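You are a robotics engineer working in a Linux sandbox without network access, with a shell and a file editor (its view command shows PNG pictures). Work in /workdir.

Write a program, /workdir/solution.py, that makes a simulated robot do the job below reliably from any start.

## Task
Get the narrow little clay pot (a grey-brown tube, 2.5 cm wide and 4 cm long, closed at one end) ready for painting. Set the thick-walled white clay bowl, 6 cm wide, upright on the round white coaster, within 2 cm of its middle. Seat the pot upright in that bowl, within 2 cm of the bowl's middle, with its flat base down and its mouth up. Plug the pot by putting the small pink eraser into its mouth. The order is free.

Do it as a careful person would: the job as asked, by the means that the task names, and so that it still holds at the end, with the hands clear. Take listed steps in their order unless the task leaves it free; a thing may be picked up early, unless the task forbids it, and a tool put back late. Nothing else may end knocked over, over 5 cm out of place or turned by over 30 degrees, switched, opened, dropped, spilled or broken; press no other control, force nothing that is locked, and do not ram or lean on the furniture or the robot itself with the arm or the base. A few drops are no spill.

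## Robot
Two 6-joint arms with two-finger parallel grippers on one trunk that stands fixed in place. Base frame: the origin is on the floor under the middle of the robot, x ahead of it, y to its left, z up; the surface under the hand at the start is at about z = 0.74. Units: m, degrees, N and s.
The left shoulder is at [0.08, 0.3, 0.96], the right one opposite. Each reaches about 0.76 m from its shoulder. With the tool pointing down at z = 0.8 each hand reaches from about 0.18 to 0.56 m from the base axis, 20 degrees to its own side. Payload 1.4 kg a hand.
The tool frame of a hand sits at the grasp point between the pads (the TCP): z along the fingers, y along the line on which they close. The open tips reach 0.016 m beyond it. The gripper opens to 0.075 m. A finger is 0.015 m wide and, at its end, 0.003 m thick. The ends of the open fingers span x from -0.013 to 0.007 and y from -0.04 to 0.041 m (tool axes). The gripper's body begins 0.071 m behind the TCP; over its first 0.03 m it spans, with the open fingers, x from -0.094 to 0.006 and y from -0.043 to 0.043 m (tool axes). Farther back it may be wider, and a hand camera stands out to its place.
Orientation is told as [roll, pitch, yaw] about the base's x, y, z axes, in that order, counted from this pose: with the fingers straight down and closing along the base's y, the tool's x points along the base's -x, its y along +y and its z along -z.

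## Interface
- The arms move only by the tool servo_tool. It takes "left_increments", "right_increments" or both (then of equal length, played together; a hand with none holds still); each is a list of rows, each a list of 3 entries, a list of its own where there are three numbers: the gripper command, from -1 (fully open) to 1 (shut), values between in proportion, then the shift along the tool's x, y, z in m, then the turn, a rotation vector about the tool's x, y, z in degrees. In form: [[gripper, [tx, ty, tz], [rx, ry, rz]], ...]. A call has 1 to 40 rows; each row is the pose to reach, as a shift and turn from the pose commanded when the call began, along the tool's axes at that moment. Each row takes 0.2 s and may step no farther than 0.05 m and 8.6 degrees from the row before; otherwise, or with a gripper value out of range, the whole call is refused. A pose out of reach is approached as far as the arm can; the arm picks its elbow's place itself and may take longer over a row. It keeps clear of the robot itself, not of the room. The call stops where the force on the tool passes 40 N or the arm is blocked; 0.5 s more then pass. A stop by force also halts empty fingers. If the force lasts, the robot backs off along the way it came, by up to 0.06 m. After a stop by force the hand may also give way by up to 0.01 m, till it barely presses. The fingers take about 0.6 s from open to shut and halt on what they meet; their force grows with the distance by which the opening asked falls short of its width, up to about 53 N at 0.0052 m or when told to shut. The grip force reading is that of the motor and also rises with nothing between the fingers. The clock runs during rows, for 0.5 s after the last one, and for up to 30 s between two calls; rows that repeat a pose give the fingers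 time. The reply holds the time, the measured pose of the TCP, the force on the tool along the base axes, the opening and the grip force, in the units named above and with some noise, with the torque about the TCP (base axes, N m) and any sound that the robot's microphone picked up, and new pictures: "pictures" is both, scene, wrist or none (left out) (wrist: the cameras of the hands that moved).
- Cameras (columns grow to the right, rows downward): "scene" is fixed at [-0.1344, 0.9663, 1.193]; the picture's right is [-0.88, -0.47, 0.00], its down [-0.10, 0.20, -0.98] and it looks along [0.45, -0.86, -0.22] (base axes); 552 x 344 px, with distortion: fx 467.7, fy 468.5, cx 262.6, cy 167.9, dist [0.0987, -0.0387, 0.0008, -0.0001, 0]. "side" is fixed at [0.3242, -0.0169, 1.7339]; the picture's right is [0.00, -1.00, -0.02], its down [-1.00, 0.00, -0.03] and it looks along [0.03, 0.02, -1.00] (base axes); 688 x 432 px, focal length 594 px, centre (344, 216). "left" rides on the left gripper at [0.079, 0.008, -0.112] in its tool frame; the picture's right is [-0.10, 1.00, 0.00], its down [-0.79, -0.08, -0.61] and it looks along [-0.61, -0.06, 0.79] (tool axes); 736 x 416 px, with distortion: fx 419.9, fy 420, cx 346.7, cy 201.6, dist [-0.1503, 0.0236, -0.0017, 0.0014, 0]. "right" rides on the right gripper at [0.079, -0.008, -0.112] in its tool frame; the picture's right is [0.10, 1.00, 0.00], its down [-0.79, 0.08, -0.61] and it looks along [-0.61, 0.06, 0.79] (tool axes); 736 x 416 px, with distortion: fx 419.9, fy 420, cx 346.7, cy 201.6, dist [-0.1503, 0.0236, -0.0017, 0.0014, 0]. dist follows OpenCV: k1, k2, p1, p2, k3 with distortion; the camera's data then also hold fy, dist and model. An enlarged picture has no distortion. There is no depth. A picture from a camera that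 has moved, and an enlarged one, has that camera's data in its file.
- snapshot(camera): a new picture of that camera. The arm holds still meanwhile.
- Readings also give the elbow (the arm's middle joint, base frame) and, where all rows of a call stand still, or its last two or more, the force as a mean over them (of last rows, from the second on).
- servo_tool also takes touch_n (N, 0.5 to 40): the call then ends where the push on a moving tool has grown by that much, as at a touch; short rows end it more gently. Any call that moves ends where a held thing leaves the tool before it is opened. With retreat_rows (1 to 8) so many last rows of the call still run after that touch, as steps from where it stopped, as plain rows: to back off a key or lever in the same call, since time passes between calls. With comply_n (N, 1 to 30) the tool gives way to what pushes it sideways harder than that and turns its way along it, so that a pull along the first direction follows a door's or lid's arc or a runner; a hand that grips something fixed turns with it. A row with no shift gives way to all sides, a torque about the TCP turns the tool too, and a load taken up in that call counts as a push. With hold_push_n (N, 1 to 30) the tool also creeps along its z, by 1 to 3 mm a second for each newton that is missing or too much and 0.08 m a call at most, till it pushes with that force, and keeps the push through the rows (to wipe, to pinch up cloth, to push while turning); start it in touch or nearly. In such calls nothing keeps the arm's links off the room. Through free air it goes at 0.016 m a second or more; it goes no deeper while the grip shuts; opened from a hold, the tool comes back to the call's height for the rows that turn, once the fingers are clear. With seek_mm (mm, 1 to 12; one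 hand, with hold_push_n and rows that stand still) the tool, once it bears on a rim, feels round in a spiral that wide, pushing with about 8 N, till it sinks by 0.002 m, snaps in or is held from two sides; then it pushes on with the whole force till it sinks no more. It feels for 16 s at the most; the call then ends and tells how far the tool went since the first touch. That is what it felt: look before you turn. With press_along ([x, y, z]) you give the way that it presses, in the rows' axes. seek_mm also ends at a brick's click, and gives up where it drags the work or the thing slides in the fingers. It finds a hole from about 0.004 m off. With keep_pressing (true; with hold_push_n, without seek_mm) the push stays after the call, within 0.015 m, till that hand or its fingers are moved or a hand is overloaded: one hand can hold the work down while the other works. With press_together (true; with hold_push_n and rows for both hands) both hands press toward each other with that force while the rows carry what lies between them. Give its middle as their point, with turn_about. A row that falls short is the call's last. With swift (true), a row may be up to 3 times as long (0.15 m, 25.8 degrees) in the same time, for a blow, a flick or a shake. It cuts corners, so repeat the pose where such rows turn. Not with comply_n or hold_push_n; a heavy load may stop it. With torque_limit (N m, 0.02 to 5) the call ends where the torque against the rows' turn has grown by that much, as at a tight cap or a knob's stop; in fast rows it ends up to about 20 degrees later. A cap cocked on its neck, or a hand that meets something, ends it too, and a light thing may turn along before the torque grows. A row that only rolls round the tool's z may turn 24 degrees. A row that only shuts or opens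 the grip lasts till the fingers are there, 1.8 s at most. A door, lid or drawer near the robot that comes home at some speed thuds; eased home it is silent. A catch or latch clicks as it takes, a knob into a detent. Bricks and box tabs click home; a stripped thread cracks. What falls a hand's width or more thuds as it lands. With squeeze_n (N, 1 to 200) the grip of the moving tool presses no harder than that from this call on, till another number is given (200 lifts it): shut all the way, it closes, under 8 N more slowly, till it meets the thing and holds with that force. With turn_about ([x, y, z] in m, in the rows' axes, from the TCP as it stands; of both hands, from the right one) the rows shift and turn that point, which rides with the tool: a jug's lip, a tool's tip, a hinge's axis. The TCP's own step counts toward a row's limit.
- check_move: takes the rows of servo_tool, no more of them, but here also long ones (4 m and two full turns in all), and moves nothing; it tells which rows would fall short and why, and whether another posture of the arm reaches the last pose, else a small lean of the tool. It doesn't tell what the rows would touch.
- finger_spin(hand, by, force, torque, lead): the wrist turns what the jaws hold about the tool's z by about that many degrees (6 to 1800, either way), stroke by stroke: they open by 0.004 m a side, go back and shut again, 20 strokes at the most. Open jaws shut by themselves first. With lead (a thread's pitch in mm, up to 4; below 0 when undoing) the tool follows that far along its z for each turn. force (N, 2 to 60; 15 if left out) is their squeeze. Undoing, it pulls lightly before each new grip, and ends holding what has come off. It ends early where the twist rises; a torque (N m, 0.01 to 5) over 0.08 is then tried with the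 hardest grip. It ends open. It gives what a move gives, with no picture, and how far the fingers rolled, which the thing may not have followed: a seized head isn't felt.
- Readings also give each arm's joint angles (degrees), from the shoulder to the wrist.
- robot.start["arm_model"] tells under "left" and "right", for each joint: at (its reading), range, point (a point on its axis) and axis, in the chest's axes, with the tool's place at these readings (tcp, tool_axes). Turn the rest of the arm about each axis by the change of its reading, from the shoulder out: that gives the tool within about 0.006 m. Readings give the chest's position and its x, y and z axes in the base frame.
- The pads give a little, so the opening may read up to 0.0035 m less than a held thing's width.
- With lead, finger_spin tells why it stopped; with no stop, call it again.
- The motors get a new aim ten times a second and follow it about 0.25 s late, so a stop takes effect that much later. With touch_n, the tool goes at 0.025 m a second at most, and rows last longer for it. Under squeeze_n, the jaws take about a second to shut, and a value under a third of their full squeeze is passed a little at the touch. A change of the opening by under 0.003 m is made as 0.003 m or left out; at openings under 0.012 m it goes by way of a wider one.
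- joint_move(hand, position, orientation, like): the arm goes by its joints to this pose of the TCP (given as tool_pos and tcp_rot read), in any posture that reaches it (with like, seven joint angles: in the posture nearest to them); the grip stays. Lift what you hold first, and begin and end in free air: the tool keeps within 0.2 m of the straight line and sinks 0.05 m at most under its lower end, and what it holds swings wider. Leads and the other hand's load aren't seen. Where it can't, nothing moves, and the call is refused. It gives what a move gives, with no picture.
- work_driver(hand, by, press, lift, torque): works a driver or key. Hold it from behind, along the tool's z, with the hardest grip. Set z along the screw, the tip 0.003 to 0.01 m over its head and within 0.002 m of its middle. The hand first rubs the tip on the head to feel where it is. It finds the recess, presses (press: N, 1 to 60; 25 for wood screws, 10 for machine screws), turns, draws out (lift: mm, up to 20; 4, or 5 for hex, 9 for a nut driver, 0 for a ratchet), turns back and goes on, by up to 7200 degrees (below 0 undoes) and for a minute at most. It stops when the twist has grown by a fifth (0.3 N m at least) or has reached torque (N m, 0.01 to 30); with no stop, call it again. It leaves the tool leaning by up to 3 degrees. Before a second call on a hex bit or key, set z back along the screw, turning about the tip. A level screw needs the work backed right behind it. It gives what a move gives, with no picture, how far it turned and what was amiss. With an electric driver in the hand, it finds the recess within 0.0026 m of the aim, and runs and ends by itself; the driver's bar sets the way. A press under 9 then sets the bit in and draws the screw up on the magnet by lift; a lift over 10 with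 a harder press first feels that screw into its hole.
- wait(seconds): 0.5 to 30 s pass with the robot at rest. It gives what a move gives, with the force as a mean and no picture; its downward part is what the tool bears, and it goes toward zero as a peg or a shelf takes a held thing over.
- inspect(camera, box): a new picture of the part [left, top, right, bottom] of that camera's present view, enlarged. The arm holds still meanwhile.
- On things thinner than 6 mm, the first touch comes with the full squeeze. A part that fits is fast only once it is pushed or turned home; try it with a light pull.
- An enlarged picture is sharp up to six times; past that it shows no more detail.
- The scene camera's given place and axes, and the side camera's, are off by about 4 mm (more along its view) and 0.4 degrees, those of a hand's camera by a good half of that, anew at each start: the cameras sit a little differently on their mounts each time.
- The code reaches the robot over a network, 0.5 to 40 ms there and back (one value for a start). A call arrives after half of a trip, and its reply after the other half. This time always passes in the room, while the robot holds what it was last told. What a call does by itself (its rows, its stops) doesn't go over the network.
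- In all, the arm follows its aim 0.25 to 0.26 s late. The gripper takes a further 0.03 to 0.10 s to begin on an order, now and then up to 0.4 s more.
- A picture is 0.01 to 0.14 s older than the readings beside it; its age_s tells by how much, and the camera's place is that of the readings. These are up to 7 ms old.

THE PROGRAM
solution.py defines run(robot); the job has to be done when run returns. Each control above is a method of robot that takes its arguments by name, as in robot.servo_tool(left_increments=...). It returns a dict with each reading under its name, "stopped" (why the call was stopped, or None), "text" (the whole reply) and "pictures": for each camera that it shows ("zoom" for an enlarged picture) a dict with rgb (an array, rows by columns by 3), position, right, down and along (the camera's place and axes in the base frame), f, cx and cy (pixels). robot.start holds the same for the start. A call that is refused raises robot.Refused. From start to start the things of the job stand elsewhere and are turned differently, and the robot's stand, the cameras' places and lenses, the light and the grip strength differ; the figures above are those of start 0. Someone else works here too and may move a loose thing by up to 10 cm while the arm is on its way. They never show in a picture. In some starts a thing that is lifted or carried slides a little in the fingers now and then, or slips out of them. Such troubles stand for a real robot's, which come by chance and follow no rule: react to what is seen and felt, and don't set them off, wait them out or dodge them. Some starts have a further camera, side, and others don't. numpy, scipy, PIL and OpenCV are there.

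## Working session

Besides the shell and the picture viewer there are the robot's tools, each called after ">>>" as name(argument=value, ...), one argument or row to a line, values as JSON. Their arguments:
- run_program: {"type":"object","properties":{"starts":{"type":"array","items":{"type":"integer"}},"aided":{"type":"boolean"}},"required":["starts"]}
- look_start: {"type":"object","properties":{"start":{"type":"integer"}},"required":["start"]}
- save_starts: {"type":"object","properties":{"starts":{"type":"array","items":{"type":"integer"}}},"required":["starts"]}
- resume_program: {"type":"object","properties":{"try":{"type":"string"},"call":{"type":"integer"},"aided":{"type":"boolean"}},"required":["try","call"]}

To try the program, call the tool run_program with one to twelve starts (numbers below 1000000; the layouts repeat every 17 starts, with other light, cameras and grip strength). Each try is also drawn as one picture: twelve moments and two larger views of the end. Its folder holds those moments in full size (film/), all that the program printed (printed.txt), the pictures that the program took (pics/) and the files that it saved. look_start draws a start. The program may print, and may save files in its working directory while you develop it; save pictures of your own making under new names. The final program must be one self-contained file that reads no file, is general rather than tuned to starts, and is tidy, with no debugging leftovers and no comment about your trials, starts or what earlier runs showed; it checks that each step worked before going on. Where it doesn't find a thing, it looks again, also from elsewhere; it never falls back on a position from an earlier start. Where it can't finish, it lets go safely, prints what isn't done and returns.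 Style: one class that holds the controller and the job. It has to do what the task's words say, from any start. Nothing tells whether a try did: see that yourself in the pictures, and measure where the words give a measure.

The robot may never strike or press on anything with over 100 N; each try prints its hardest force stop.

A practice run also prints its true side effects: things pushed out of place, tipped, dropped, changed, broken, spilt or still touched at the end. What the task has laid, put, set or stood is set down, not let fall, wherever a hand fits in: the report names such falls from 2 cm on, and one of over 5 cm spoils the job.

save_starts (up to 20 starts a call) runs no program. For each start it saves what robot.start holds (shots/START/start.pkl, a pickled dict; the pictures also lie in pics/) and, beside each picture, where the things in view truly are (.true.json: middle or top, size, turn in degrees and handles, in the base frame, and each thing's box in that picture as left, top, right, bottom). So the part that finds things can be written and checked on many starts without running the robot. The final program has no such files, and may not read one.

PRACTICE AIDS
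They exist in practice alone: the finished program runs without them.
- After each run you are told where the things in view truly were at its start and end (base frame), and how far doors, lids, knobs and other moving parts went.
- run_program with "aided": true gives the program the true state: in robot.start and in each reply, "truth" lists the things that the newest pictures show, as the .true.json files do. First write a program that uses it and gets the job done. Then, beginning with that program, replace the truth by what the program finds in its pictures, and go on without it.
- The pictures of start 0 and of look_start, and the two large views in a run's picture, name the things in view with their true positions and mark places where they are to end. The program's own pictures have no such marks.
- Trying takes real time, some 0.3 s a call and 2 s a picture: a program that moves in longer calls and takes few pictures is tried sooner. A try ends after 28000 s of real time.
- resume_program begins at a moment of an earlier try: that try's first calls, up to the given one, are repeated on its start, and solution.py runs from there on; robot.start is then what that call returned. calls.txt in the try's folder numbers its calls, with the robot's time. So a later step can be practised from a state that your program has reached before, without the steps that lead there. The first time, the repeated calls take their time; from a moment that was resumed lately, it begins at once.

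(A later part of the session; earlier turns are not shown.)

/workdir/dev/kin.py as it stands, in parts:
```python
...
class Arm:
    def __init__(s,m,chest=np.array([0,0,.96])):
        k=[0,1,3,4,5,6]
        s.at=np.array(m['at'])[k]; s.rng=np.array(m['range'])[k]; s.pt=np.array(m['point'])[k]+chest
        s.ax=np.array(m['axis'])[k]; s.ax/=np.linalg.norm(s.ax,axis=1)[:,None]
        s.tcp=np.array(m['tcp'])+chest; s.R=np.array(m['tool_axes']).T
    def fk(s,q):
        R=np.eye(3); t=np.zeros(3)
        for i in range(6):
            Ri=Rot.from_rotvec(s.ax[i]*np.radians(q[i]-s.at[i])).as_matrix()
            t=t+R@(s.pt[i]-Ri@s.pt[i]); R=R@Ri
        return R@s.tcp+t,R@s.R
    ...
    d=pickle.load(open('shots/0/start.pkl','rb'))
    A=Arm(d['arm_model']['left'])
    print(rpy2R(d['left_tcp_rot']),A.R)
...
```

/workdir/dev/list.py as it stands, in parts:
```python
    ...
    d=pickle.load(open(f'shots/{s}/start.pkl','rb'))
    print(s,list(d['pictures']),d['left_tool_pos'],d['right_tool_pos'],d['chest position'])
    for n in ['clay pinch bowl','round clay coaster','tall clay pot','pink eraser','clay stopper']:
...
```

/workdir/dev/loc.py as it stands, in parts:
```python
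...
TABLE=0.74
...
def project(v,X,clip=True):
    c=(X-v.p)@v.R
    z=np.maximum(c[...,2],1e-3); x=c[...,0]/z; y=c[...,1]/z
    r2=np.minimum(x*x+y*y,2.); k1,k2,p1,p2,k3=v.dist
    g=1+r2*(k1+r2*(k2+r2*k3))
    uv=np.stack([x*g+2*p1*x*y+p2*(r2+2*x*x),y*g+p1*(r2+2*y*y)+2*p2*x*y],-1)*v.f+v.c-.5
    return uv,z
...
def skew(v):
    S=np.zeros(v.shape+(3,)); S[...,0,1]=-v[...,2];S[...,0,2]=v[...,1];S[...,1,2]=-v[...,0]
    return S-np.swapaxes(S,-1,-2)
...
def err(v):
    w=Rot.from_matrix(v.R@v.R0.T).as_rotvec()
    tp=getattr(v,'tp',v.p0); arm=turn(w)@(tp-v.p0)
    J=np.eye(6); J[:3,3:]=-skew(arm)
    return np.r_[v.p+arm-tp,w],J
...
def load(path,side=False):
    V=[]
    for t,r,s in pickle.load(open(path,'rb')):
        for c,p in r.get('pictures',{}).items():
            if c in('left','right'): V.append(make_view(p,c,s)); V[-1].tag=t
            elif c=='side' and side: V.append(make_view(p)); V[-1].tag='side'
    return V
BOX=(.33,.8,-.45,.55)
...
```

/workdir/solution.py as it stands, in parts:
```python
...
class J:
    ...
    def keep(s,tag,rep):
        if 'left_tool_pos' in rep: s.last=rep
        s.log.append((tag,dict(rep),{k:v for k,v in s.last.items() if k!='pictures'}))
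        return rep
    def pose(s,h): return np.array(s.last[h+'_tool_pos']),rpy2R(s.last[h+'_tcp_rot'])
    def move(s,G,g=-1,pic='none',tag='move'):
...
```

```bash
cd /workdir; python3 dev/loc.py runs/004_start0/log.pkl | cut -c1-130; cat > dev/t.py <<'E'
import pickle,numpy as np
from loc import *
from kin import Arm
np.set_printoptions(precision=2,suppress=True,linewidth=200)
for run in ('004_start6','004_start0'):
    V,M=pickle.load(open(f'runs/{run}/views.pkl','rb'))
    st=pickle.load(open(f'runs/{run}/log.pkl','rb'))[0][1]
    for h in('left','right'):
        A=Arm(st['arm_model'][h]); U=[v for v in V if v.hand==h]
        rows=[];E=[]
        for v in U:
            p,R=A.fk(v.q); J=np.zeros((6,6))
            for i in range(6):
                q=v.q.copy(); q[i]+=.01; p1,R1=A.fk(q); J[:,i]=np.r_[p1-p,Rot.from_matrix(R1@R.T).as_rotvec()]/np.radians(.01)
            tau=J[2,:]*1.+0  # gravity at TCP
            back=-R[:,2]*.12-R[:,0]*.04
            tau=(J[:3]+np.cross(J[3:].T,back).T)[2]
            T=np.zeros((6,6)); T[:3,:3]=R; T[3:,3:]=R
            B=np.eye(6); B[:3,3:]=-skew(p-[.45,0,.74])
            rows.append((J,J*tau,T,B)); E.append(err(v)[0])
        E=np.array(E); W=np.repeat([1/.001,1/.004],3)
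        for name,sel in(('const',[3]),('joints',[0]),('tool+base',[2,3]),('j+tool+base',[0,2,3]),('all',[0,1,2,3])):
            sig=[np.full(6,.03),np.full(6,.1),np.repeat([.002,.02],3),np.repeat([.004,.01],3)]
            X=np.array([np.concatenate([r[k]*sig[k] for k in sel],1) for r in rows])
            Xw=(X*W[:,None]).reshape(-1,X.shape[2]); x=np.linalg.solve(Xw.T@Xw+np.eye(X.shape[2]),Xw.T@(E*W).ravel())
            r=E-X@x
            print(run,h,name,r[:,:3].std(0)*1e3,np.degrees(r[:,3:].std(0)), np.degrees(x[:6]*.03) if sel[0]==0 else '',np.degrees(x[6:12]*.1) if 1 in sel else '')
E
python3 dev/t.py
```

```text
77 [37, 69, 37, 74, 78, 66, 30, 79, 50, 30, 166, 24, 69, 350, 98, 26, 35, 48, 35, 79] 1.0818952039667178 41.9549851465284 2.792644
77 [48, 63, 57, 66, 102, 56, 60, 99, 63, 48, 195, 46, 75, 352, 111, 51, 101, 93, 38, 121] 0.7210432069701304 10.886178810386292 5.
78 [23, 81, 84, 78, 203, 67, 104, 122, 213, 125, 71, 129, 94, 128, 123, 182, 154, 145, 248, 248] 0.2741522211109338 1.203112056396
start        right [-6.04  0.94  3.66] [-0.72  0.86  3.24] [ 0. 27. 93. 60. 90. -0.] 
start        left [-2.38  2.41 -0.93] [-0.75 -2.35 -1.55] [-0. 27. 93. 61. 90. -0.] 
side         None [ 2.24  0.92 -0.36] [ 0.08  0.29 -0.04] 0 
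survey       right [-3.5  -0.81  3.53] [-0.49  0.58  3.04] [ 6. 21. 82. 83. 90. -3.] 
survey       left [-1.71  1.41 -2.37] [-1.1  -2.42 -1.37] [ 6. 22. 80. 84. 90. -3.] 
survey       right [-2.11 -1.71  3.14] [-0.84  0.48  3.12] [19. 23. 76. 85. 90. -2.] 
survey       left [-3.14 -0.76 -2.01] [-1.24 -2.1  -1.41] [19. 23. 76. 85. 90. -2.] 
survey       right [-0.93 -2.9   2.69] [-1.    0.39  3.12] [27. 36. 61. 88. 90.  7.] 
survey       left [-3.89 -1.71 -2.63] [-1.36 -2.05 -1.4 ] [27. 35. 62. 87. 90.  7.] 
survey       right [-0.95 -2.98  2.69] [-1.    0.38  3.12] [27. 36. 61. 88. 90.  7.] 
survey       left [-3.88 -1.63 -2.63] [-1.36 -2.05 -1.4 ] [27. 35. 62. 87. 90.  7.] 
survey       right [-4.36 -0.2   2.72] [-0.94  0.77  3.3 ] [12. 40. 52. 87. 90.  2.] 
survey       left [-3.84 -0.9  -1.41] [-1.01 -2.13 -1.71] [12. 41. 51. 88. 90.  2.] 
look eraser  left [-3.77  0.22  0.67] [-0.85 -2.04 -1.51] [19. 32. 90. 47. 90.  1.] [231, 257, 255, 232, 253]
look eraser  left [-4.74 -0.68  3.1 ] [-0.29 -2.08 -1.74] [ 18.  32. 108.  15.  90.  -1.] [234, 207, 189, 203, 272]
look eraser  left [-5.24  0.57  5.48] [ 0.   -1.71 -1.58] [ 19.  29. 130. -18.  90.  -0.] [101, 92, 132, 90, 107]
look eraser  left [-5.66 -0.84  1.09] [-0.86 -1.55 -1.49] [ 30.  34.  99.  29. 109.  48.] [131, 138, 134, 138, 92]
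look bowl    left [-4.66 -2.37  0.05] [-0.85 -2.   -1.8 ] [ 25.  24. 106.  40.  90.   1.] [167, 171, 135, 154, 183]
look bowl    left [-4.57 -1.58  1.93] [-0.28 -2.24 -1.88] [ 25.  20. 125.   9.  90.  -0.] [81, 94, 124, 70, 88]
look bowl    left [-3.17 -0.48  3.71] [ 0.24 -3.09 -1.83] [ 10.  21. 131.   1.  67. -39.] [126, 110, 92, 87, 57]
look coaster left [-5.32 -0.51  3.92] [-0.56 -1.94 -1.53] [ 36.  28. 122.  -6.  89.  -0.] [89, 94, 93, 88, 75]
look coaster left [-5.64  0.28  6.1 ] [-0.24 -1.58 -1.58] [ 36.  30. 135. -30.  90.   0.] [68, 77, 75, 60, 62]
look pot     right [-1.92 -4.5   2.64] [-1.29  0.52  3.05] [27. 33. 86. 60. 90.  0.] [103, 105, 65, 116, 113]
look pot     right [-2.5  -5.33  1.07] [-1.85  0.42  2.95] [ 27.  32. 100.  38.  90.  -0.] [87, 75, 79, 62, 76]
look pot     right [0. 0. 0.] [ 0. -0.  0.] [ 27.  19. 145. -24.  90.   0.] []
look pot     right [ 4.25 -1.18  2.8 ] [-1.47  0.89  3.01] [ 30.  45.  70.  68.  99. -67.] [153, 157, 118, 94, 98]
look pot     right [5.35 0.94 3.61] [-1.99  1.36  2.69] [ 38.  48.  68.  68. 114. -78.] [111, 163, 166, 198, 105]
look coaster right [-2.88 -4.35 -0.12] [-2.36  0.21  3.23] [34. 39. 91. 37. 91. -1.] [96, 141, 101, 100, 96]
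look coaster right [-3.33 -4.65 -2.83] [-3.74 -0.33  2.04] [ 33.  27. 132. -19.  90.  -0.] [34, 73, 76, 37, 69]
004_start6 left const [2.81 1.81 1.31] [0.31 0.52 0.14]  
004_start6 left joints [1.42 1.51 1.88] [0.13 0.35 0.14] [-0.02 -1.56  1.71 -1.27  0.19  1.28] 
004_start6 left tool+base [0.58 0.98 0.87] [0.23 0.36 0.15]  
004_start6 left j+tool+base [0.49 0.69 0.53] [0.1  0.36 0.15] [ 0.02  0.33  0.03 -1.16  0.03  0.61] 
004_start6 left all [0.43 0.66 0.53] [0.09 0.24 0.14] [ 0.03 -0.16 -0.06 -1.19  0.09  0.59] [-0.   -0.69 -0.13 -7.41  0.57  0.01]
004_start6 right const [3.03 2.91 1.75] [0.26 0.34 0.17]  
004_start6 right joints [1.54 2.55 3.08] [0.17 0.38 0.2 ] [ 0.03 -2.66  3.61 -1.92 -0.14 -0.84] 
004_start6 right tool+base [1.2  1.33 1.66] [0.18 0.44 0.12]  
004_start6 right j+tool+base [0.58 0.58 0.6 ] [0.11 0.36 0.12] [-0.14  0.13  0.77 -1.81 -0.9  -0.53] 
004_start6 right all [0.59 0.66 0.62] [0.08 0.23 0.11] [-0.12 -0.64  0.28 -1.59 -0.73 -0.57] [ 0.   -1.31 -1.86 -8.83  1.3  -0.01]
004_start0 left const [2.8  2.03 2.31] [0.48 0.36 0.16]  
004_start0 left joints [1.8  1.73 1.05] [0.25 0.28 0.16] [ 0.29 -2.31  3.46 -3.16 -0.34 -1.37] 
004_start0 left tool+base [1.12 1.03 1.45] [0.33 0.4  0.14]  
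004_start0 left j+tool+base [0.63 0.69 0.39] [0.15 0.29 0.13] [ 0.33  0.05  0.67 -2.54 -0.58 -1.16] 
004_start0 left all [0.57 0.63 0.44] [0.13 0.18 0.13] [ 0.35 -0.94  0.44 -2.47 -0.46 -1.15] [ 0.   -1.86 -1.01 -7.05  0.51  0.02]
004_start0 right const [5.19 2.2  1.55] [0.92 0.41 0.86]  
004_start0 right joints [2.49 1.81 0.85] [0.81 0.17 0.54] [ 0.41  0.1  -0.49  1.33  0.88 -2.55] 
004_start0 right tool+base [1.13 1.46 0.51] [0.87 0.23 0.6 ]  
004_start0 right j+tool+base [1.08 1.28 0.91] [0.8  0.16 0.54] [ 0.52  0.41  0.31  0.56  1.09 -2.01] 
004_start0 right all [0.76 1.04 0.81] [0.73 0.16 0.52] [ 0.53 -2.62 -1.15  0.97  1.27 -1.93] [-0.   -5.77 -8.28 -8.54 -0.14  0.07]
```

```bash
cd /workdir; cat > dev/hm.py <<'E'
from loc import *
import warnings
CELL=.002
def stereo(a,b,box=BOX,res=.001):
    base=b.p-a.p; B=np.linalg.norm(base); x=base/B
    z=np.array([0,0,-1.]); z-=x*(z@x); z/=np.linalg.norm(z); R=np.array([x,np.cross(z,x),z]).T
    H=a.p[2]-TABLE; f=H/res
    mid=a.p[:2]+a.R[:2,2]*.2
    c=np.array([(np.clip(mid[0]+i*.33,box[0],box[1]),np.clip(mid[1]+j*.36,box[2],box[3]),TABLE) for i in(-1,1) for j in(-1,1)])
    c=(c-a.p)@R; c=f*c[:,:2]/c[:,2:]; 
    d0=int(f*B/(a.p[2]))-2; nd=int(np.ceil((f*B/max(H-.19,.1)-d0)/16))*16
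    lo,hi=c.min(0),c.max(0); lo[0]-=nd+d0
    u,v=np.meshgrid(np.arange(lo[0],hi[0]),np.arange(lo[1],hi[1]))
    D=(np.stack([u/f,v/f,np.ones_like(u)],-1)@R.T).astype(np.float32)
    ims=[];oks=[]
    for w in(a,b):
        uv=project(w,w.p+D)[0].astype(np.float32)
        ok=cv2.remap(w.free,uv,None,cv2.INTER_NEAREST)
        g=np.log(w.rgb.astype(np.float32)+12)
        g=cv2.remap(cv2.GaussianBlur(g,(0,0),.7),uv,None,cv2.INTER_LINEAR)*ok[...,None]
        ims.append(g); oks.append(ok)
    ims=[np.clip((g-np.log(12))*82,0,255).astype(np.uint8) for g in ims]
    sg=cv2.StereoSGBM_create(d0,nd,5,P1=600,P2=4000,disp12MaxDiff=1,preFilterCap=31,uniquenessRatio=10,speckleWindowSize=80,speckleRange=2,mode=cv2.STEREO_SGBM_MODE_SGBM_3WAY)
    d=sg.compute(*ims)/16.
    r,c=np.nonzero((d>=d0)&(cv2.erode(oks[0],np.ones((7,7)))>0))
    k=cv2.erode(oks[1],np.ones((7,7)))[r,np.clip(c-d[r,c].astype(int),0,None)]>0
    r,c=r[k],c[k]
    return a.p+D[r,c]*(f*B/d[r,c])[:,None]
def grid(P,box=BOX):
    n=(int((box[1]-box[0])/CELL),int((box[3]-box[2])/CELL))
    ij=np.floor((P[:,:2]-[box[0],box[2]])/CELL).astype(int); k=((ij>=0)&(ij<n)).all(1)
    G=np.full(n,-1.); np.maximum.at(G,tuple(ij[k].T),P[k,2]-TABLE)
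    G[G<-.02]=np.nan
    return G
def show(G): 
    im=cv2.applyColorMap(np.clip(np.nan_to_num(G)/.05*200+30,0,255).astype(np.uint8),cv2.COLORMAP_TURBO); im[np.isnan(G)]=0
    return cv2.resize(im[::-1,::-1],None,fx=1.5,fy=1.5,interpolation=cv2.INTER_NEAREST)
if __name__=='__main__':
    out=[]
    for run in('004_start6','004_start0'):
        V,M=pickle.load(open(f'runs/{run}/views.pkl','rb')); S=[v for v in V if v.tag=='survey']
        t=time.time(); Gs=[]
        for i,a in enumerate(S):
            for b in S[:i]:
                d=b.p-a.p
                if a.hand==b.hand and .04<np.linalg.norm(d)<.13 and abs(d[2])<.3*np.linalg.norm(d): Gs.append(grid(stereo(a,b)))
        Gs=np.array(Gs); cnt=np.isfinite(Gs).sum(0)
        with warnings.catch_warnings():
            warnings.simplefilter('ignore'); G=np.nanmedian(Gs,0)
        G[cnt<2]=np.nan
        print(len(Gs),time.time()-t)
        out.append(np.hstack([show(Gs[len(Gs)//2]),show(G)]))
    cv2.imwrite('view/a.png',np.vstack(out))
E
python3 dev/hm.py
```

```text
18 3.4251461029052734
16 2.9899673461914062
```

View /workdir/view/a.png

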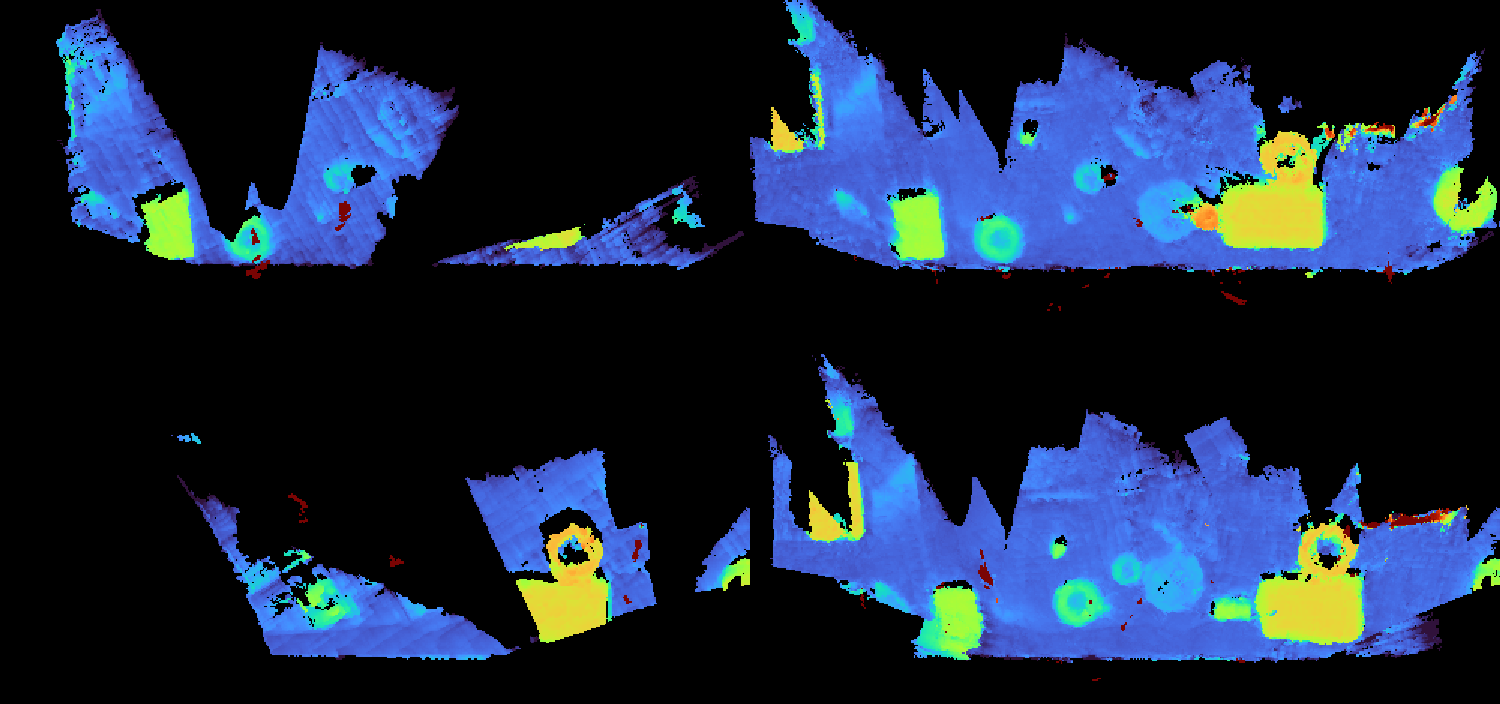

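```bash
cd /workdir; mkdir -p src; cat > src/a_base.py <<'E'
"""Set the clay bowl on the coaster, seat the clay pot in it and plug the pot with the eraser.

The hand cameras are located against the texture of the table, which also tells how far the
arms' readings are off. Stereo gives a relief of the table, and the four things, all bodies of
revolution, are measured by fitting their outlines to the pictures. Each carry is planned for
reach and clearance, watched by both hands and checked before the next one.
"""
from types import SimpleNamespace as Record

import cv2
import numpy as np
from scipy import ndimage
from scipy.spatial.transform import Rotation

HANDS = ("left", "right")
TABLE = 0.74
AREA = np.array([[0.28, -0.48], [0.84, 0.52]])  # corners of the mapped part of the table
CELL = 0.002
UP = np.array([0.0, 0.0, 1.0])
DOWN = np.diag([-1.0, 1.0, -1.0])  # tool axes with the fingers straight down
FULL_OPENING = 0.075
STEP, DARK_INSIDE, DARK_LINE = range(3)  # kinds of edge

# Bodies of revolution, in mm as (radius, height above the base).
#   parts: convex pieces of the outside.
#   rings: further edges as (radius, height, outward normal, kind).
#   hollow: the inside, from its floor up.
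SHAPES = {
    "coaster": Record(
        parts=[[(37.0, 0.0), (38.0, 2.0), (38.0, 5.0), (36.5, 7.0)]],
        rings=[(33.5, 5.5, (0, 1), DARK_LINE)],
        hollow=[(33.5, 5.0), (35.0, 7.0)]),
    "bowl": Record(
        parts=[[(23.0, 0.0), (27.0, 3.5), (29.0, 9.0), (28.5, 14.0), (26.0, 18.0), (23.0, 19.8)]],
        rings=[(18.0, 17.0, (0, 1), DARK_INSIDE)],
        hollow=[(14.0, 5.0), (17.5, 10.0), (18.0, 17.0), (21.0, 19.8)]),
    "pot": Record(
        parts=[[(11.0, 0.0), (11.8, 1.0), (11.8, 35.0)],
               [(12.0, 35.0), (12.5, 36.5), (12.5, 38.5), (11.5, 40.0)]],
        rings=[(8.9, 39.3, (0, 1), DARK_INSIDE), (11.8, 34.5, (1, 0), DARK_LINE),
               (11.3, 0.3, (0, -1), STEP)],
        hollow=[(8.8, 4.0), (8.9, 40.0)]),
    "eraser": Record(
        parts=[[(7.0, 0.0), (8.2, 2.5), (8.5, 10.0), (8.3, 17.5), (5.0, 22.5), (2.0, 24.0)]],
        rings=[],
        hollow=[]),
}

# One finger in the tool's axes, as (x, distance outward from its gripping face, z).
FINGER_PARTS = [
    [(0.007, 0, 0.013), (0.007, 0.003, 0.013), (-0.004, 0, 0.017), (-0.004, 0.003, 0.016),
     (-0.022, 0, -0.005), (-0.020, 0.005, -0.005), (0.008, 0, -0.017), (0.008, 0.006, -0.017)],
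    [(-0.022, 0, -0.005), (-0.020, 0.005, -0.005), (0.008, 0, -0.017), (0.008, 0.006, -0.017),
     (0.008, 0.024, -0.052), (0.008, 0.024, -0.070), (0.008, 0, -0.070), (-0.050, 0, -0.044),
     (-0.050, 0.012, -0.050)],
    [(-0.050, 0, -0.044), (-0.050, 0.012, -0.050), (-0.094, 0, -0.062), (-0.094, 0.024, -0.064),
     (-0.094, 0.024, -0.072), (0.008, 0.024, -0.070), (0.008, 0, -0.070)]]
# Edges of a finger that its own camera sees against the table, in the same terms.
FINGER_EDGES = [[(0.007, 0.0055, -0.016), (0.007, 0.0015, 0.010)],
                [(0.005, 0.0, 0.0135), (-0.003, 0.0, 0.0155)],
                [(-0.006, 0.0, 0.0140), (-0.021, 0.0, -0.004)]]
# The rest of the hand as boxes (low corner, high corner): rail, motor with wrist, camera.
HAND_BOXES = [((-0.094, -0.045, -0.100), (0.008, 0.045, -0.064)),
              ((-0.080, -0.035, -0.200), (-0.010, 0.035, -0.100)),
              ((0.069, -0.024, -0.140), (0.103, 0.024, -0.104))]


# ---------------------------------------------------------------- geometry

def unit(v):
    return v / np.maximum(np.linalg.norm(v, axis=-1, keepdims=True), 1e-12)


def skew(v):
    """Matrices of the cross product with v."""
    upper = np.zeros(np.shape(v) + (3,))
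    upper[..., 0, 1], upper[..., 0, 2], upper[..., 1, 2] = -v[..., 2], v[..., 1], -v[..., 0]
    return upper - np.swapaxes(upper, -1, -2)


def turn(axis, angle):
    """Rotation matrices about unit axes, in radians."""
    cross = skew(np.asarray(axis, float))
    angle = np.asarray(angle, float)[..., None, None]
    return np.eye(3) + np.sin(angle) * cross + (1 - np.cos(angle)) * (cross @ cross)


def turn_by(vector):
    return turn(unit(vector), np.linalg.norm(vector, axis=-1))


def rotation_vector(matrix):
    return Rotation.from_matrix(matrix).as_rotvec()


def apply(matrices, vectors):
    return np.einsum("...ij,...j->...i", matrices, vectors)


def angle_about(axis, start, end):
    return np.arctan2(np.cross(start, end) @ axis,
                      (start * end).sum(-1) - (start @ axis) * (end @ axis))


def frame(axis):
    """Axes whose z is the given one; for a level axis their x points up."""
    first = UP if abs(axis[2]) < 0.7 else np.array([1.0, 0.0, 0.0])
    x = unit(first - axis * (first @ axis))
    return np.array([x, np.cross(axis, x), axis]).T


def tool_axes(yaw, pitch):
    """Tool axes for fingers that lean forward by pitch toward the bearing yaw, in degrees."""
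    return turn(UP, np.radians(yaw)) @ turn([0, 1, 0], -np.radians(pitch)) @ DOWN


def read_tool(reading, hand):
    angles = Rotation.from_euler("xyz", reading[hand + "_tcp_rot"], degrees=True)
    return np.array(reading[hand + "_tool_pos"]), angles.as_matrix() @ DOWN


def finger_points(points, side, opening):
    return (np.asarray(points) + [0, opening / 2, 0]) * [1, side, 1]


def box_corners(low, high):
    return np.array(np.meshgrid(*zip(low, high))).reshape(3, -1).T


def hand_parts(opening):
    """Convex pieces of the hand, each as its corners in the tool's axes."""
    fingers = [finger_points(part, side, opening) for side in (-1, 1) for part in FINGER_PARTS]
    return fingers + [box_corners(*box) for box in HAND_BOXES]


# ---------------------------------------------------------------- arms

def make_arm(start, hand):
    """The six real joints of an arm, as they stand at the start."""
    model = start["arm_model"][hand]
    chest, chest_axes = np.array(start["chest position"]), np.array(start["chest axes"])
    real = np.ptp(model["range"], axis=1) > 0
    return Record(real=real, at=np.radians(model["at"])[real],
                  limits=np.radians(model["range"])[real],
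                  points=np.array(model["point"])[real] @ chest_axes + chest,
                  axes=unit(np.array(model["axis"])[real] @ chest_axes),
                  p=np.array(model["tcp"]) @ chest_axes + chest,
                  R=Rotation.from_matrix((model["tool_axes"] @ chest_axes).T).as_matrix())


def forward(arm, q):
    """Tool place, tool axes, joint points and joint axes for joint angles q."""
    R, shift = np.broadcast_to(np.eye(3), q.shape[:-1] + (3, 3)), np.zeros(3)
    points, axes = [], []
    for i in range(6):
        points.append(R @ arm.points[i] + shift)
        axes.append(R @ arm.axes[i])
        R = R @ turn(arm.axes[i], q[..., i] - arm.at[i])
        shift = points[-1] - R @ arm.points[i]
    return R @ arm.p + shift, R @ arm.R, np.stack(points, -2), np.stack(axes, -2)


def inverse(arm, p, R):
    """Joint angles (elbow up) for tool poses, and the degrees left to the nearest limit."""
    base, shoulder, elbow, pitch_joint, swing_joint, roll_joint = arm.points
    yaw_axis, pitch_axis, _, _, swing_axis, roll_axis = arm.axes
    wrist = roll_joint + roll_axis * ((swing_joint - roll_joint) @ roll_axis)
    R = R @ arm.R.T
    aim = p + R @ (wrist - arm.p) - base
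    yaw = angle_about(yaw_axis, wrist - base, aim)
    R, aim = turn(yaw_axis, -yaw) @ R, apply(turn(yaw_axis, -yaw), aim) + base
    pitch = angle_about(pitch_axis, np.cross(pitch_axis, roll_axis),
                        np.cross(pitch_axis, R @ roll_axis))
    R = turn(pitch_axis, -pitch) @ R
    swing = angle_about(swing_axis, roll_axis, R @ roll_axis)
    roll = angle_about(roll_axis, swing_axis, turn(swing_axis, -swing) @ R @ swing_axis)
    span = aim + turn(pitch_axis, pitch) @ (pitch_joint - wrist) - shoulder
    upper, lower = elbow - shoulder, pitch_joint - elbow
    a, b = np.linalg.norm(upper), np.linalg.norm(lower)
    cosine = ((span * span).sum(-1) - a * a - b * b) / (2 * a * b)
    bend = np.arccos(np.clip(cosine, -1, 1))
    fold = bend - angle_about(pitch_axis, upper, lower)
    lift = angle_about(pitch_axis, upper + turn(pitch_axis, fold) @ lower, span)
    q = arm.at + np.stack([yaw, lift, fold, pitch - lift - fold, swing, roll], -1)
    q = (q + np.pi) % (2 * np.pi) - np.pi
    room = np.minimum(q - arm.limits[:, 0], arm.limits[:, 1] - q).min(-1)
    return q, np.degrees(np.minimum(room, (bend - np.radians(18)) / 2))


def error_modes(arm, q):
    """Likely ways in which the true tool pose (shift, turn) departs from its reading at q.

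    Each column is one standard deviation of a joint's offset, its sag or play under the
    hand's weight, or the seat of the tool or of the arm's base."""
    p, R, points, axes = forward(arm, q)
    joints = np.swapaxes(np.concatenate([np.cross(axes, p[..., None, :] - points), axes], -1), -1, -2)
    weight = p + R @ [-0.04, 0.0, -0.11]
    lever = np.cross(axes, weight[..., None, :] - points)[..., None, :, 2]
    tool, base = np.zeros(joints.shape), np.zeros(joints.shape) + np.eye(6)
    tool[..., :3, :3] = tool[..., 3:, 3:] = R
    base[..., :3, 3:] = -skew(p - arm.points[0])
    return np.concatenate([
        joints * np.radians([0.3, 0.4, 0.5, 2.5, 2.5, 2.5]),
        joints * lever * np.radians([0.0, 1.5, 2.0, 7.0, 7.0, 0.0]),
        joints * np.tanh(lever / 0.01) * np.radians([0.0, 0.0, 0.0, 0.3, 0.3, 0.0]),
        tool * [0.002, 0.002, 0.002, 0.006, 0.006, 0.006],
        base * [0.002, 0.002, 0.003, 0.002, 0.002, 0.002]], -1)


def local_error(q, others):
    """Covariance of the part of the error that is shared by similar postures only."""
    near = np.exp(-((q[..., None, :] - others) ** 2).sum(-1) / (2 * 0.5 ** 2))
    return near[..., None] * np.repeat([0.0007, 0.004], 3) ** 2


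# ---------------------------------------------------------------- pictures

def make_view(picture, opening=None):
    """A picture without distortion, as logarithms of its colours, with its camera."""
    rgb, f = picture["rgb"], picture["f"]
    centre = np.array([picture["cx"], picture["cy"]]) - 0.5
    valid = np.ones(rgb.shape[:2], np.uint8)
    if np.any(picture.get("dist", 0)):
        rim = np.array(rgb.shape[1::-1]) // 14
        old = np.array([[f, 0, centre[0]], [0, picture.get("fy", f), centre[1]], [0, 0, 1]])
        centre = centre + rim
        new = np.array([[f, 0, centre[0]], [0, f, centre[1]], [0, 0, 1]])
        maps = cv2.initUndistortRectifyMap(old, np.array(picture["dist"], float), None, new,
                                           tuple(rgb.shape[1::-1] + 2 * rim), cv2.CV_32FC1)
        rgb = cv2.remap(rgb, *maps, cv2.INTER_CUBIC, borderMode=cv2.BORDER_REPLICATE)
        valid = cv2.remap(valid, *maps, cv2.INTER_NEAREST)
    axes = np.array([picture["right"], picture["down"], picture["along"]]).T
    return Record(rgb=rgb, valid=valid, free=valid, f=f, centre=centre, opening=opening,
                  p=np.array(picture["position"], float),
                  R=Rotation.from_matrix(axes).as_matrix())


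def log_colours(rgb):
    return cv2.LUT(rgb, np.log(np.arange(256, dtype=np.float32) + 12))


def project(view, points):
    """Pixels and depths of points."""
    local = (points - view.p) @ view.R
    depth = np.maximum(local[..., 2], 1e-3)
    return view.f * local[..., :2] / depth[..., None] + view.centre, depth


def plane_to_picture(view, origin, first, second):
    """Homography from the grid origin + column * first + row * second to the picture."""
    lens = np.array([[view.f, 0, view.centre[0]], [0, view.f, view.centre[1]], [0, 0, 1]])
    return lens @ view.R.T @ np.array([first, second, origin - view.p]).T


def warp(image, homography, size, smooth=True):
    kind = cv2.INTER_LINEAR if smooth else cv2.INTER_NEAREST
    return cv2.warpPerspective(image, homography, tuple(size), flags=kind | cv2.WARP_INVERSE_MAP)


def sample(image, pixels, smooth=True):
    flat = pixels.reshape(len(pixels), -1, 2).astype(np.float32)
    values = cv2.remap(image, flat, None, cv2.INTER_LINEAR if smooth else cv2.INTER_NEAREST)
    return values.reshape(pixels.shape[:-1] + image.shape[2:])


def mask_parts(view, parts, margin):
    """The picture's valid pixels, less those within a margin (m) of the given convex parts."""
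    free = view.valid.copy()
    for corners in parts:
        pixels, depth = project(view, corners)
        if depth.min() > 0.004:
            hull = cv2.convexHull(np.int32(np.round(np.clip(pixels, -2e4, 2e4))))
            cv2.fillConvexPoly(free, hull, 0)
            cv2.polylines(free, [hull], True, 0, int(2 * margin * view.f / depth.max()) + 1)
    return free


# ---------------------------------------------------------------- locating the cameras

def table_footprint(view, x, y):
    """The length of table that one pixel covers at the places (x, y)."""
    dx, dy, dz = x - view.p[0], y - view.p[1], TABLE - view.p[2]
    depth = dx * view.R[0, 2] + dy * view.R[1, 2] + dz * view.R[2, 2]
    return np.where(depth > 0, depth * np.sqrt(dx * dx + dy * dy + dz * dz) / (-dz * view.f), 1.0)


def table_cover(view, pitch, low=AREA[0], high=AREA[1]):
    """Where the view shows the table sharply enough for a grid of this pitch."""
    x, y = (np.arange(a, b, pitch) for a, b in zip(low, high))
    grid = plane_to_picture(view, np.r_[low, TABLE], [0, pitch, 0], [pitch, 0, 0])
    seen = warp(view.free, grid, (len(y), len(x)), smooth=False)
    return seen * (table_footprint(view, x[:, None], y) < 2.5 * min(pitch, 0.002))


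def flatten(view, pitch, low=AREA[0], high=AREA[1]):
    """The fine texture of the table, as this view shows it, seen from straight above."""
    seen = table_cover(view, pitch, low, high).astype(np.float32)
    fine = plane_to_picture(view, np.r_[low - pitch / 4, TABLE], [0, pitch / 2, 0], [pitch / 2, 0, 0])
    grey = warp(log_colours(cv2.cvtColor(view.rgb, cv2.COLOR_RGB2GRAY)), fine,
                2 * np.array(seen.shape[::-1]))
    grey = cv2.resize(grey, seen.shape[::-1], interpolation=cv2.INTER_AREA)
    seen = cv2.erode(seen, np.ones((3, 3)))

    def blur(image, sigma):
        total = cv2.GaussianBlur(seen, (0, 0), sigma)
        return cv2.GaussianBlur(image * seen, (0, 0), sigma) / (total + 1e-6)

    texture = blur(grey, 0.8) - blur(grey, 3.5)
    texture *= seen / np.sqrt(blur(texture * texture, 5) + 0.008 ** 2)
    return Record(texture=texture, seen=seen, pitch=pitch, low=low, view=view)


def peak_offset(w):
    """Where the top of a 3 x 3 window lies, between its pixels; None on a mere ridge."""
    mixed = (w[0, 0] + w[2, 2] - w[0, 2] - w[2, 0]) / 4
    down, across = w[0, 1] + w[2, 1] - 2 * w[1, 1], w[1, 0] + w[1, 2] - 2 * w[1, 1]
    if (down + across) / 2 + np.hypot((down - across) / 2, mixed) > -0.02:
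        return None
    slope_down, slope_across = (w[2, 1] - w[0, 1]) / 2, (w[1, 2] - w[1, 0]) / 2
    step = [mixed * slope_across - across * slope_down, mixed * slope_down - down * slope_across]
    return np.clip(np.array(step) / (down * across - mixed * mixed), -1, 1)


def match_table(a, b, reach):
    """Rays of two flattened views that meet on the table, or None if too few do."""
    half = 12
    both = cv2.erode(a.seen * b.seen, np.ones((2 * half + 1,) * 2), borderValue=0)
    if both.sum() < 600:
        return None
    corners = cv2.cornerMinEigenVal(a.texture, 2 * half - 3) * both
    tile = max(8, int(np.sqrt(both.sum() / 200)))
    padded, pairs = np.pad(b.texture, reach), []
    for top, left in np.unique(np.argwhere(corners[::2, ::2] > 1e-3) * 2 // tile, axis=0) * tile:
        window = corners[top:top + tile, left:left + tile]
        row, col = np.add(np.unravel_index(window.argmax(), window.shape), (top, left))
        patch = a.texture[row - half:row + half + 1, col - half:col + half + 1]
        around = padded[row - half:row + half + 1 + 2 * reach, col - half:col + half + 1 + 2 * reach]
        score = cv2.matchTemplate(around, patch, cv2.TM_CCOEFF_NORMED)
        i, j = np.unravel_index(score.argmax(), score.shape)
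        if score[i, j] > 0.5 and 0 < min(i, j) and max(i, j) < 2 * reach:
            offset = peak_offset(score[i - 1:i + 2, j - 1:j + 2])
            if offset is not None:
                pairs.append([(row, col), offset + (row + i - reach, col + j - reach)])
    if len(pairs) < 12:
        return None
    pairs = np.array(pairs)
    _, agree = cv2.findHomography(pairs[:, 0], pairs[:, 1], cv2.RANSAC, 1.2)
    if agree is None or agree.sum() < 12:
        return None
    places = np.insert(a.low + a.pitch * pairs[agree[:, 0] > 0], 2, TABLE, axis=2)
    return Record(rays=[(places[:, k] - flat.view.p) @ flat.view.R for k, flat in enumerate((a, b))],
                  pitch=a.pitch)


def table_hits(view, rays):
    """Where rays meet the table, and how that changes with the camera's shift and turn."""
    rays = rays @ view.R.T
    rays = rays * (TABLE - view.p[2]) / rays[:, 2:]
    along = np.tile(np.eye(3)[:2], (len(rays), 1, 1))
    along[:, :, 2] = -rays[:, :2] / rays[:, 2:]
    return view.p[:2] + rays[:, :2], np.concatenate([along, -along @ skew(rays)], 2)


def match_equations(a, b, match, slack):
    """Weighted linear equations in the twelve pose changes of two matched views."""
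    (hits_a, change_a), (hits_b, change_b) = table_hits(a, match.rays[0]), table_hits(b, match.rays[1])
    gap, change = hits_a - hits_b, np.concatenate([change_a, -change_b], 2)
    change[:, :, [2, 8]] -= gap[:, :, None] / (a.p[2] + b.p[2] - 2 * TABLE)  # no gain by shrinking
    misfit = np.linalg.norm(gap, axis=1) / (0.5 * match.pitch * slack)
    weight = 1 / (1.5 * match.pitch * np.sqrt(1 + misfit ** 2))
    return (change * weight[:, None, None]).reshape(-1, 12), (gap * weight[:, None]).ravel()


def reading_error(view):
    """Shift and turn of the tool from its reading, and how the camera's pose changes them."""
    rotation = view.R @ view.read_R.T
    lever = rotation @ (view.tool[0] - view.read_p)
    change = np.eye(6)
    change[:3, 3:] = -skew(lever)
    return np.r_[view.p + lever - view.tool[0], rotation_vector(rotation)], change


def error_covariance(views):
    """Joint covariance of the reading errors at the views of one arm."""
    modes, q = np.concatenate([v.modes for v in views]), np.array([v.q for v in views])
    local = np.einsum("ijk,kl->ikjl", local_error(q, q), np.eye(6)).reshape(len(modes), -1)
    noise = np.tile(np.repeat([0.0003, 0.0015], 3), len(views))
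    return modes @ modes.T + local + np.diag(noise ** 2)


def adjust_views(views, matches, slacks):
    """Move all cameras so that matched rays meet and the arms' errors stay plausible."""
    slots = np.arange(6 * len(views)).reshape(-1, 6)
    groups = [[i for i, v in enumerate(views) if v.hand == hand] for hand in HANDS]
    priors = [np.linalg.inv(error_covariance([views[i] for i in group])) for group in groups]
    for slack in slacks:
        normal, slope = np.zeros((slots.size, slots.size)), np.zeros(slots.size)
        for pair, match in matches.items():
            change, gap = match_equations(views[pair[0]], views[pair[1]], match, slack)
            k = slots[list(pair)].ravel()
            normal[np.ix_(k, k)] += change.T @ change
            slope[k] += change.T @ gap
        for group, prior in zip(groups, priors):
            errors, changes = zip(*(reading_error(views[i]) for i in group))
            change, k = block_diag(*changes), slots[group].ravel()
            normal[np.ix_(k, k)] += change.T @ prior @ change
            slope[k] += change.T @ prior @ np.concatenate(errors)
        for view, step in zip(views, -np.linalg.solve(normal, slope).reshape(-1, 6)):
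            view.p, view.R = view.p + step[:3], turn_by(step[3:]) @ view.R
E
sed -i 's/^from scipy import ndimage/from scipy import ndimage\nfrom scipy.linalg import block_diag/' src/a_base.py
cat > src/b_relief.py <<'E'


# ---------------------------------------------------------------- relief of the table

def cell_centres():
    x, y = (np.arange(a + CELL / 2, b, CELL) for a, b in AREA.T)
    return np.stack(np.meshgrid(x, y, indexing="ij"), -1)


def look_up(grid, points):
    """Values of a map of the table at points; its border continues outward."""
    i, j = (np.clip(((points[..., k] - AREA[0, k]) / CELL).astype(int), 0, grid.shape[k] - 1)
            for k in (0, 1))
    return grid[i, j]


def stereo_depth(a, b):
    """A depth picture, looking about straight down from a, by comparison with b."""
    baseline = np.linalg.norm(b.p - a.p)
    x = unit(b.p - a.p)
    z = unit(x * x[2] - UP)
    height = a.p[2] - TABLE
    eye = Record(p=a.p, R=np.array([x, np.cross(z, x), z]).T, f=height / 0.0011, centre=np.zeros(2))
    shown = cell_centres()[::4, ::4][table_cover(a, 4 * CELL) > 0]
    if len(shown) < 100:
        return None
    pixels = np.clip(project(eye, np.insert(shown, 2, TABLE, axis=1))[0], -450, 450)
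    least = int(eye.f * baseline / a.p[2]) - 2
    count = 16 * int(np.ceil((eye.f * baseline / max(height - 0.2, 0.1) - least) / 16))
    eye.centre = np.array([least + count, 0]) - pixels.min(0)
    size = (pixels.max(0) + eye.centre).astype(int)
    images, masks = [], []
    for view in (a, b):
        grid = plane_to_picture(view, view.p + eye.R @ np.r_[-eye.centre, eye.f], x, eye.R[:, 1])
        ahead = grid[2, 0] * np.arange(size[0]) + grid[2, 1] * np.arange(size[1])[:, None] > -grid[2, 2]
        free = warp(view.free, grid, size, smooth=False) * ahead
        image = warp(cv2.GaussianBlur(log_colours(view.rgb), (0, 0), 0.7), grid, size)
        images.append(np.uint8(np.clip((image - np.log(12)) * 82, 0, 255)) * free[..., None])
        masks.append(cv2.erode(free, np.ones((7, 7))) > 0)
    disparity = cv2.StereoSGBM_create(
        least, count, 5, P1=600, P2=4000, disp12MaxDiff=1, preFilterCap=31, uniquenessRatio=10,
        speckleWindowSize=80, speckleRange=2, mode=cv2.STEREO_SGBM_MODE_SGBM_3WAY
    ).compute(*images) / 16
    rows, cols = np.indices(disparity.shape)
    good = (disparity >= least) & masks[0] & masks[1][rows, np.maximum(cols - disparity.astype(int), 0)]
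    eye.depth = np.float32(eye.f * baseline / np.maximum(disparity, 1) * good)
    rays = np.c_[(np.c_[cols[good], rows[good]] - eye.centre) / eye.f, np.ones(good.sum())]
    eye.points = eye.p + rays * eye.depth[good][:, None] @ eye.R.T
    return eye


def measure_relief(views):
    """Heights above the table (NaN where none is seen): typical ones and the greatest sure ones."""
    eyes = []
    for k, a in enumerate(views):
        for b in views[:k]:
            step = b.p - a.p
            if a.hand == b.hand and 0.04 < np.linalg.norm(step) < 0.115 and abs(unit(step)[2]) < 0.4:
                eyes.append(stereo_depth(a, b))
    eyes = [eye for eye in eyes if eye is not None]
    centres = cell_centres()
    layers = np.full((len(eyes),) + centres.shape[:2], -1.0)
    for layer, eye in zip(layers, eyes):
        cells = np.floor((eye.points[:, :2] - AREA[0]) / CELL).astype(int)
        inside = ((cells >= 0) & (cells < layer.shape)).all(1)
        np.maximum.at(layer, tuple(cells[inside].T), eye.points[inside, 2] - TABLE)
    raised = np.nonzero(layers > 0.012)
    points = np.c_[centres[raised[1:]], layers[raised] + TABLE]
    support, seen_through = np.zeros(len(points)), np.zeros(len(points))
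    for eye in eyes:
        pixels, depth = project(eye, points)
        col, row = np.clip(np.round(pixels), 0, np.array(eye.depth.shape[::-1]) - 1).astype(int).T
        beyond = eye.depth[row, col] - depth
        support += np.abs(beyond) < 0.005
        seen_through += beyond > 0.008
    doubtful = (support < 2) | (support < seen_through)
    layers[tuple(index[doubtful] for index in raised)] = -1
    layers = -np.sort(-layers, axis=0)
    count = (layers > -0.015).sum(0)
    typical = np.take_along_axis(layers, count[None] // 2 % len(layers), 0)[0]
    greatest = np.where(layers[0] > 0.05, layers[0], np.take_along_axis(layers, count[None] // 4, 0)[0])
    return np.where(count > 0, typical, np.nan), np.where(count > 0, greatest, np.nan)
E
cat > dev/collect.py <<'E'


import pickle
def run(robot):
    log=[('start',dict(robot.start),dict(robot.start))]; S=Record(last=robot.start)
    arms={h:make_arm(robot.start,h) for h in HANDS}
    def keep(tag,rep):
        if 'left_tool_pos' in rep: S.last=rep
        log.append((tag,dict(rep),{k:v for k,v in S.last.items() if k!='pictures'})); return rep
    def move(G,g=-1,pic='none',tag='move'):
        D={}
        for h,(p,R) in G.items():
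            p0,Ra=read_tool(S.last,h); D[h]=Ra.T@(np.array(p)-p0),np.degrees(rotation_vector(Ra.T@R))
        n=int(max(max(2,np.ceil(np.linalg.norm(d)/0.03),np.ceil(np.linalg.norm(w)/6)) for d,w in D.values()))
        rows={h+'_increments':[[g,(d*k/n).tolist(),(w*k/n).tolist()] for k in list(range(1,n+1))+[n,n]] for h,(d,w) in D.items()}
        rep=keep(tag,robot.servo_tool(**rows,pictures=pic))
        if rep['stopped']: print(rep['stopped'])
        return rep
    T={t['name']:np.array(t['centre']) for t in robot.start['truth']}
    for k,(x,y,z,yaw,pit) in enumerate([(.34,.30,.98,0,0),(.34,.225,.98,-8,0),(.35,.15,.98,-20,0),(.43,.14,.99,-20,7),(.43,.215,.99,-10,7),(.43,.29,.99,0,7),(.52,.275,1.0,0,18),(.52,.205,1.0,-8,18),(.52,.135,1.0,-15,18)]):
        move({'left':([x,y,z],tool_axes(yaw,pit)),'right':([x,-y,z],tool_axes(-yaw,pit))},g=1 if k else -1,pic='wrist',tag='survey')
    move({'left':([.33,.3,.98],tool_axes(0,0)),'right':([.33,-.3,.98],tool_axes(0,0))})
    def look(h,c,dyaw,pitch,back,w,tag):
        yaw=np.degrees(np.arctan2(c[1]-(.3 if h=='left' else -.3),c[0]-.06))+dyaw
        while inverse(arms[h],c-tool_axes(yaw,pitch)@np.array([-0.577,0,0.817])*back,tool_axes(yaw,pitch))[1]<3 and pitch<50: pitch+=3
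        R=tool_axes(yaw,pitch); al=R@np.array([-0.577,0,0.817])
        rep=move({h:(c-al*back+[0,0,.01],R)},pic='wrist',tag='look '+tag)
        v=make_view(rep['pictures'][h]); u,v=project(v,c)[0]-v.centre+[346,201]
        keep('zoom '+tag,robot.inspect(camera=h,box=[int(u-w*1.77),int(v-w),int(u+w*1.77),int(v+w)]))
    for n,w in (('pink eraser',50),('clay pinch bowl',75)):
        for a in [(0,5,.1),(25,35,.13)]: look('left',T[n],*a,w,n.split()[-1])
    move({'left':([.33,.3,.98],tool_axes(0,0))})
    for n,w in (('round clay coaster',90),('tall clay pot',60)):
        for a in [(0,5,.11),(25,30,.14)]: look('right',T[n],*a,w,n.split()[-1])
    pickle.dump(log,open('log.pkl','wb'))
E
cat src/a_base.py dev/collect.py > solution.py
cat > dev/t.py <<'E'
import sys; sys.path.insert(0,'.')
from solution import *
st=pickle.load(open('shots/14/start.pkl','rb'))
for h in HANDS:
    A=make_arm(st,h); q=np.random.uniform(A.limits[:,0]*.5+.3,A.limits[:,1]*.6,(1000,6)); p,R,_,_=forward(A,q)
    q2,room=inverse(A,p,R); print(np.percentile(np.degrees(np.abs(q2-q).max(1)),[50,80,90]),error_modes(A,q).shape)
    for x,y,z,yaw,pit in [(.34,.30,.98,0,0),(.34,.225,.98,-8,0),(.35,.15,.98,-20,0),(.43,.14,.99,-20,7),(.43,.215,.99,-10,7),(.43,.29,.99,0,7),(.52,.275,1.0,0,18),(.52,.205,1.0,-8,18),(.52,.135,1.0,-15,18)]:
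        s=1 if h=='left' else -1
        print(round(float(inverse(A,np.array([x,s*y,z]),tool_axes(s*yaw,pit))[1])),end=' ')
E
python3 dev/t.py
```

```text
[0.0076612  0.01960992 0.04120805] (1000, 6, 30)
11 11 8 5 9 10 7 4 -9 [0.00317485 0.01062657 0.02594602] (1000, 6, 30)
11 11 8 5 9 10 7 4 -9 
```

```bash
cd /workdir; sed -i 's/(.52,.275,1.0,0,18),(.52,.205,1.0,-8,18),(.52,.135,1.0,-15,18)/(.52,.275,1.0,0,20),(.52,.205,1.0,-8,21),(.515,.135,1.0,-15,24)/' dev/collect.py; cat src/a_base.py dev/collect.py > solution.py
```

```text
(no output)
```

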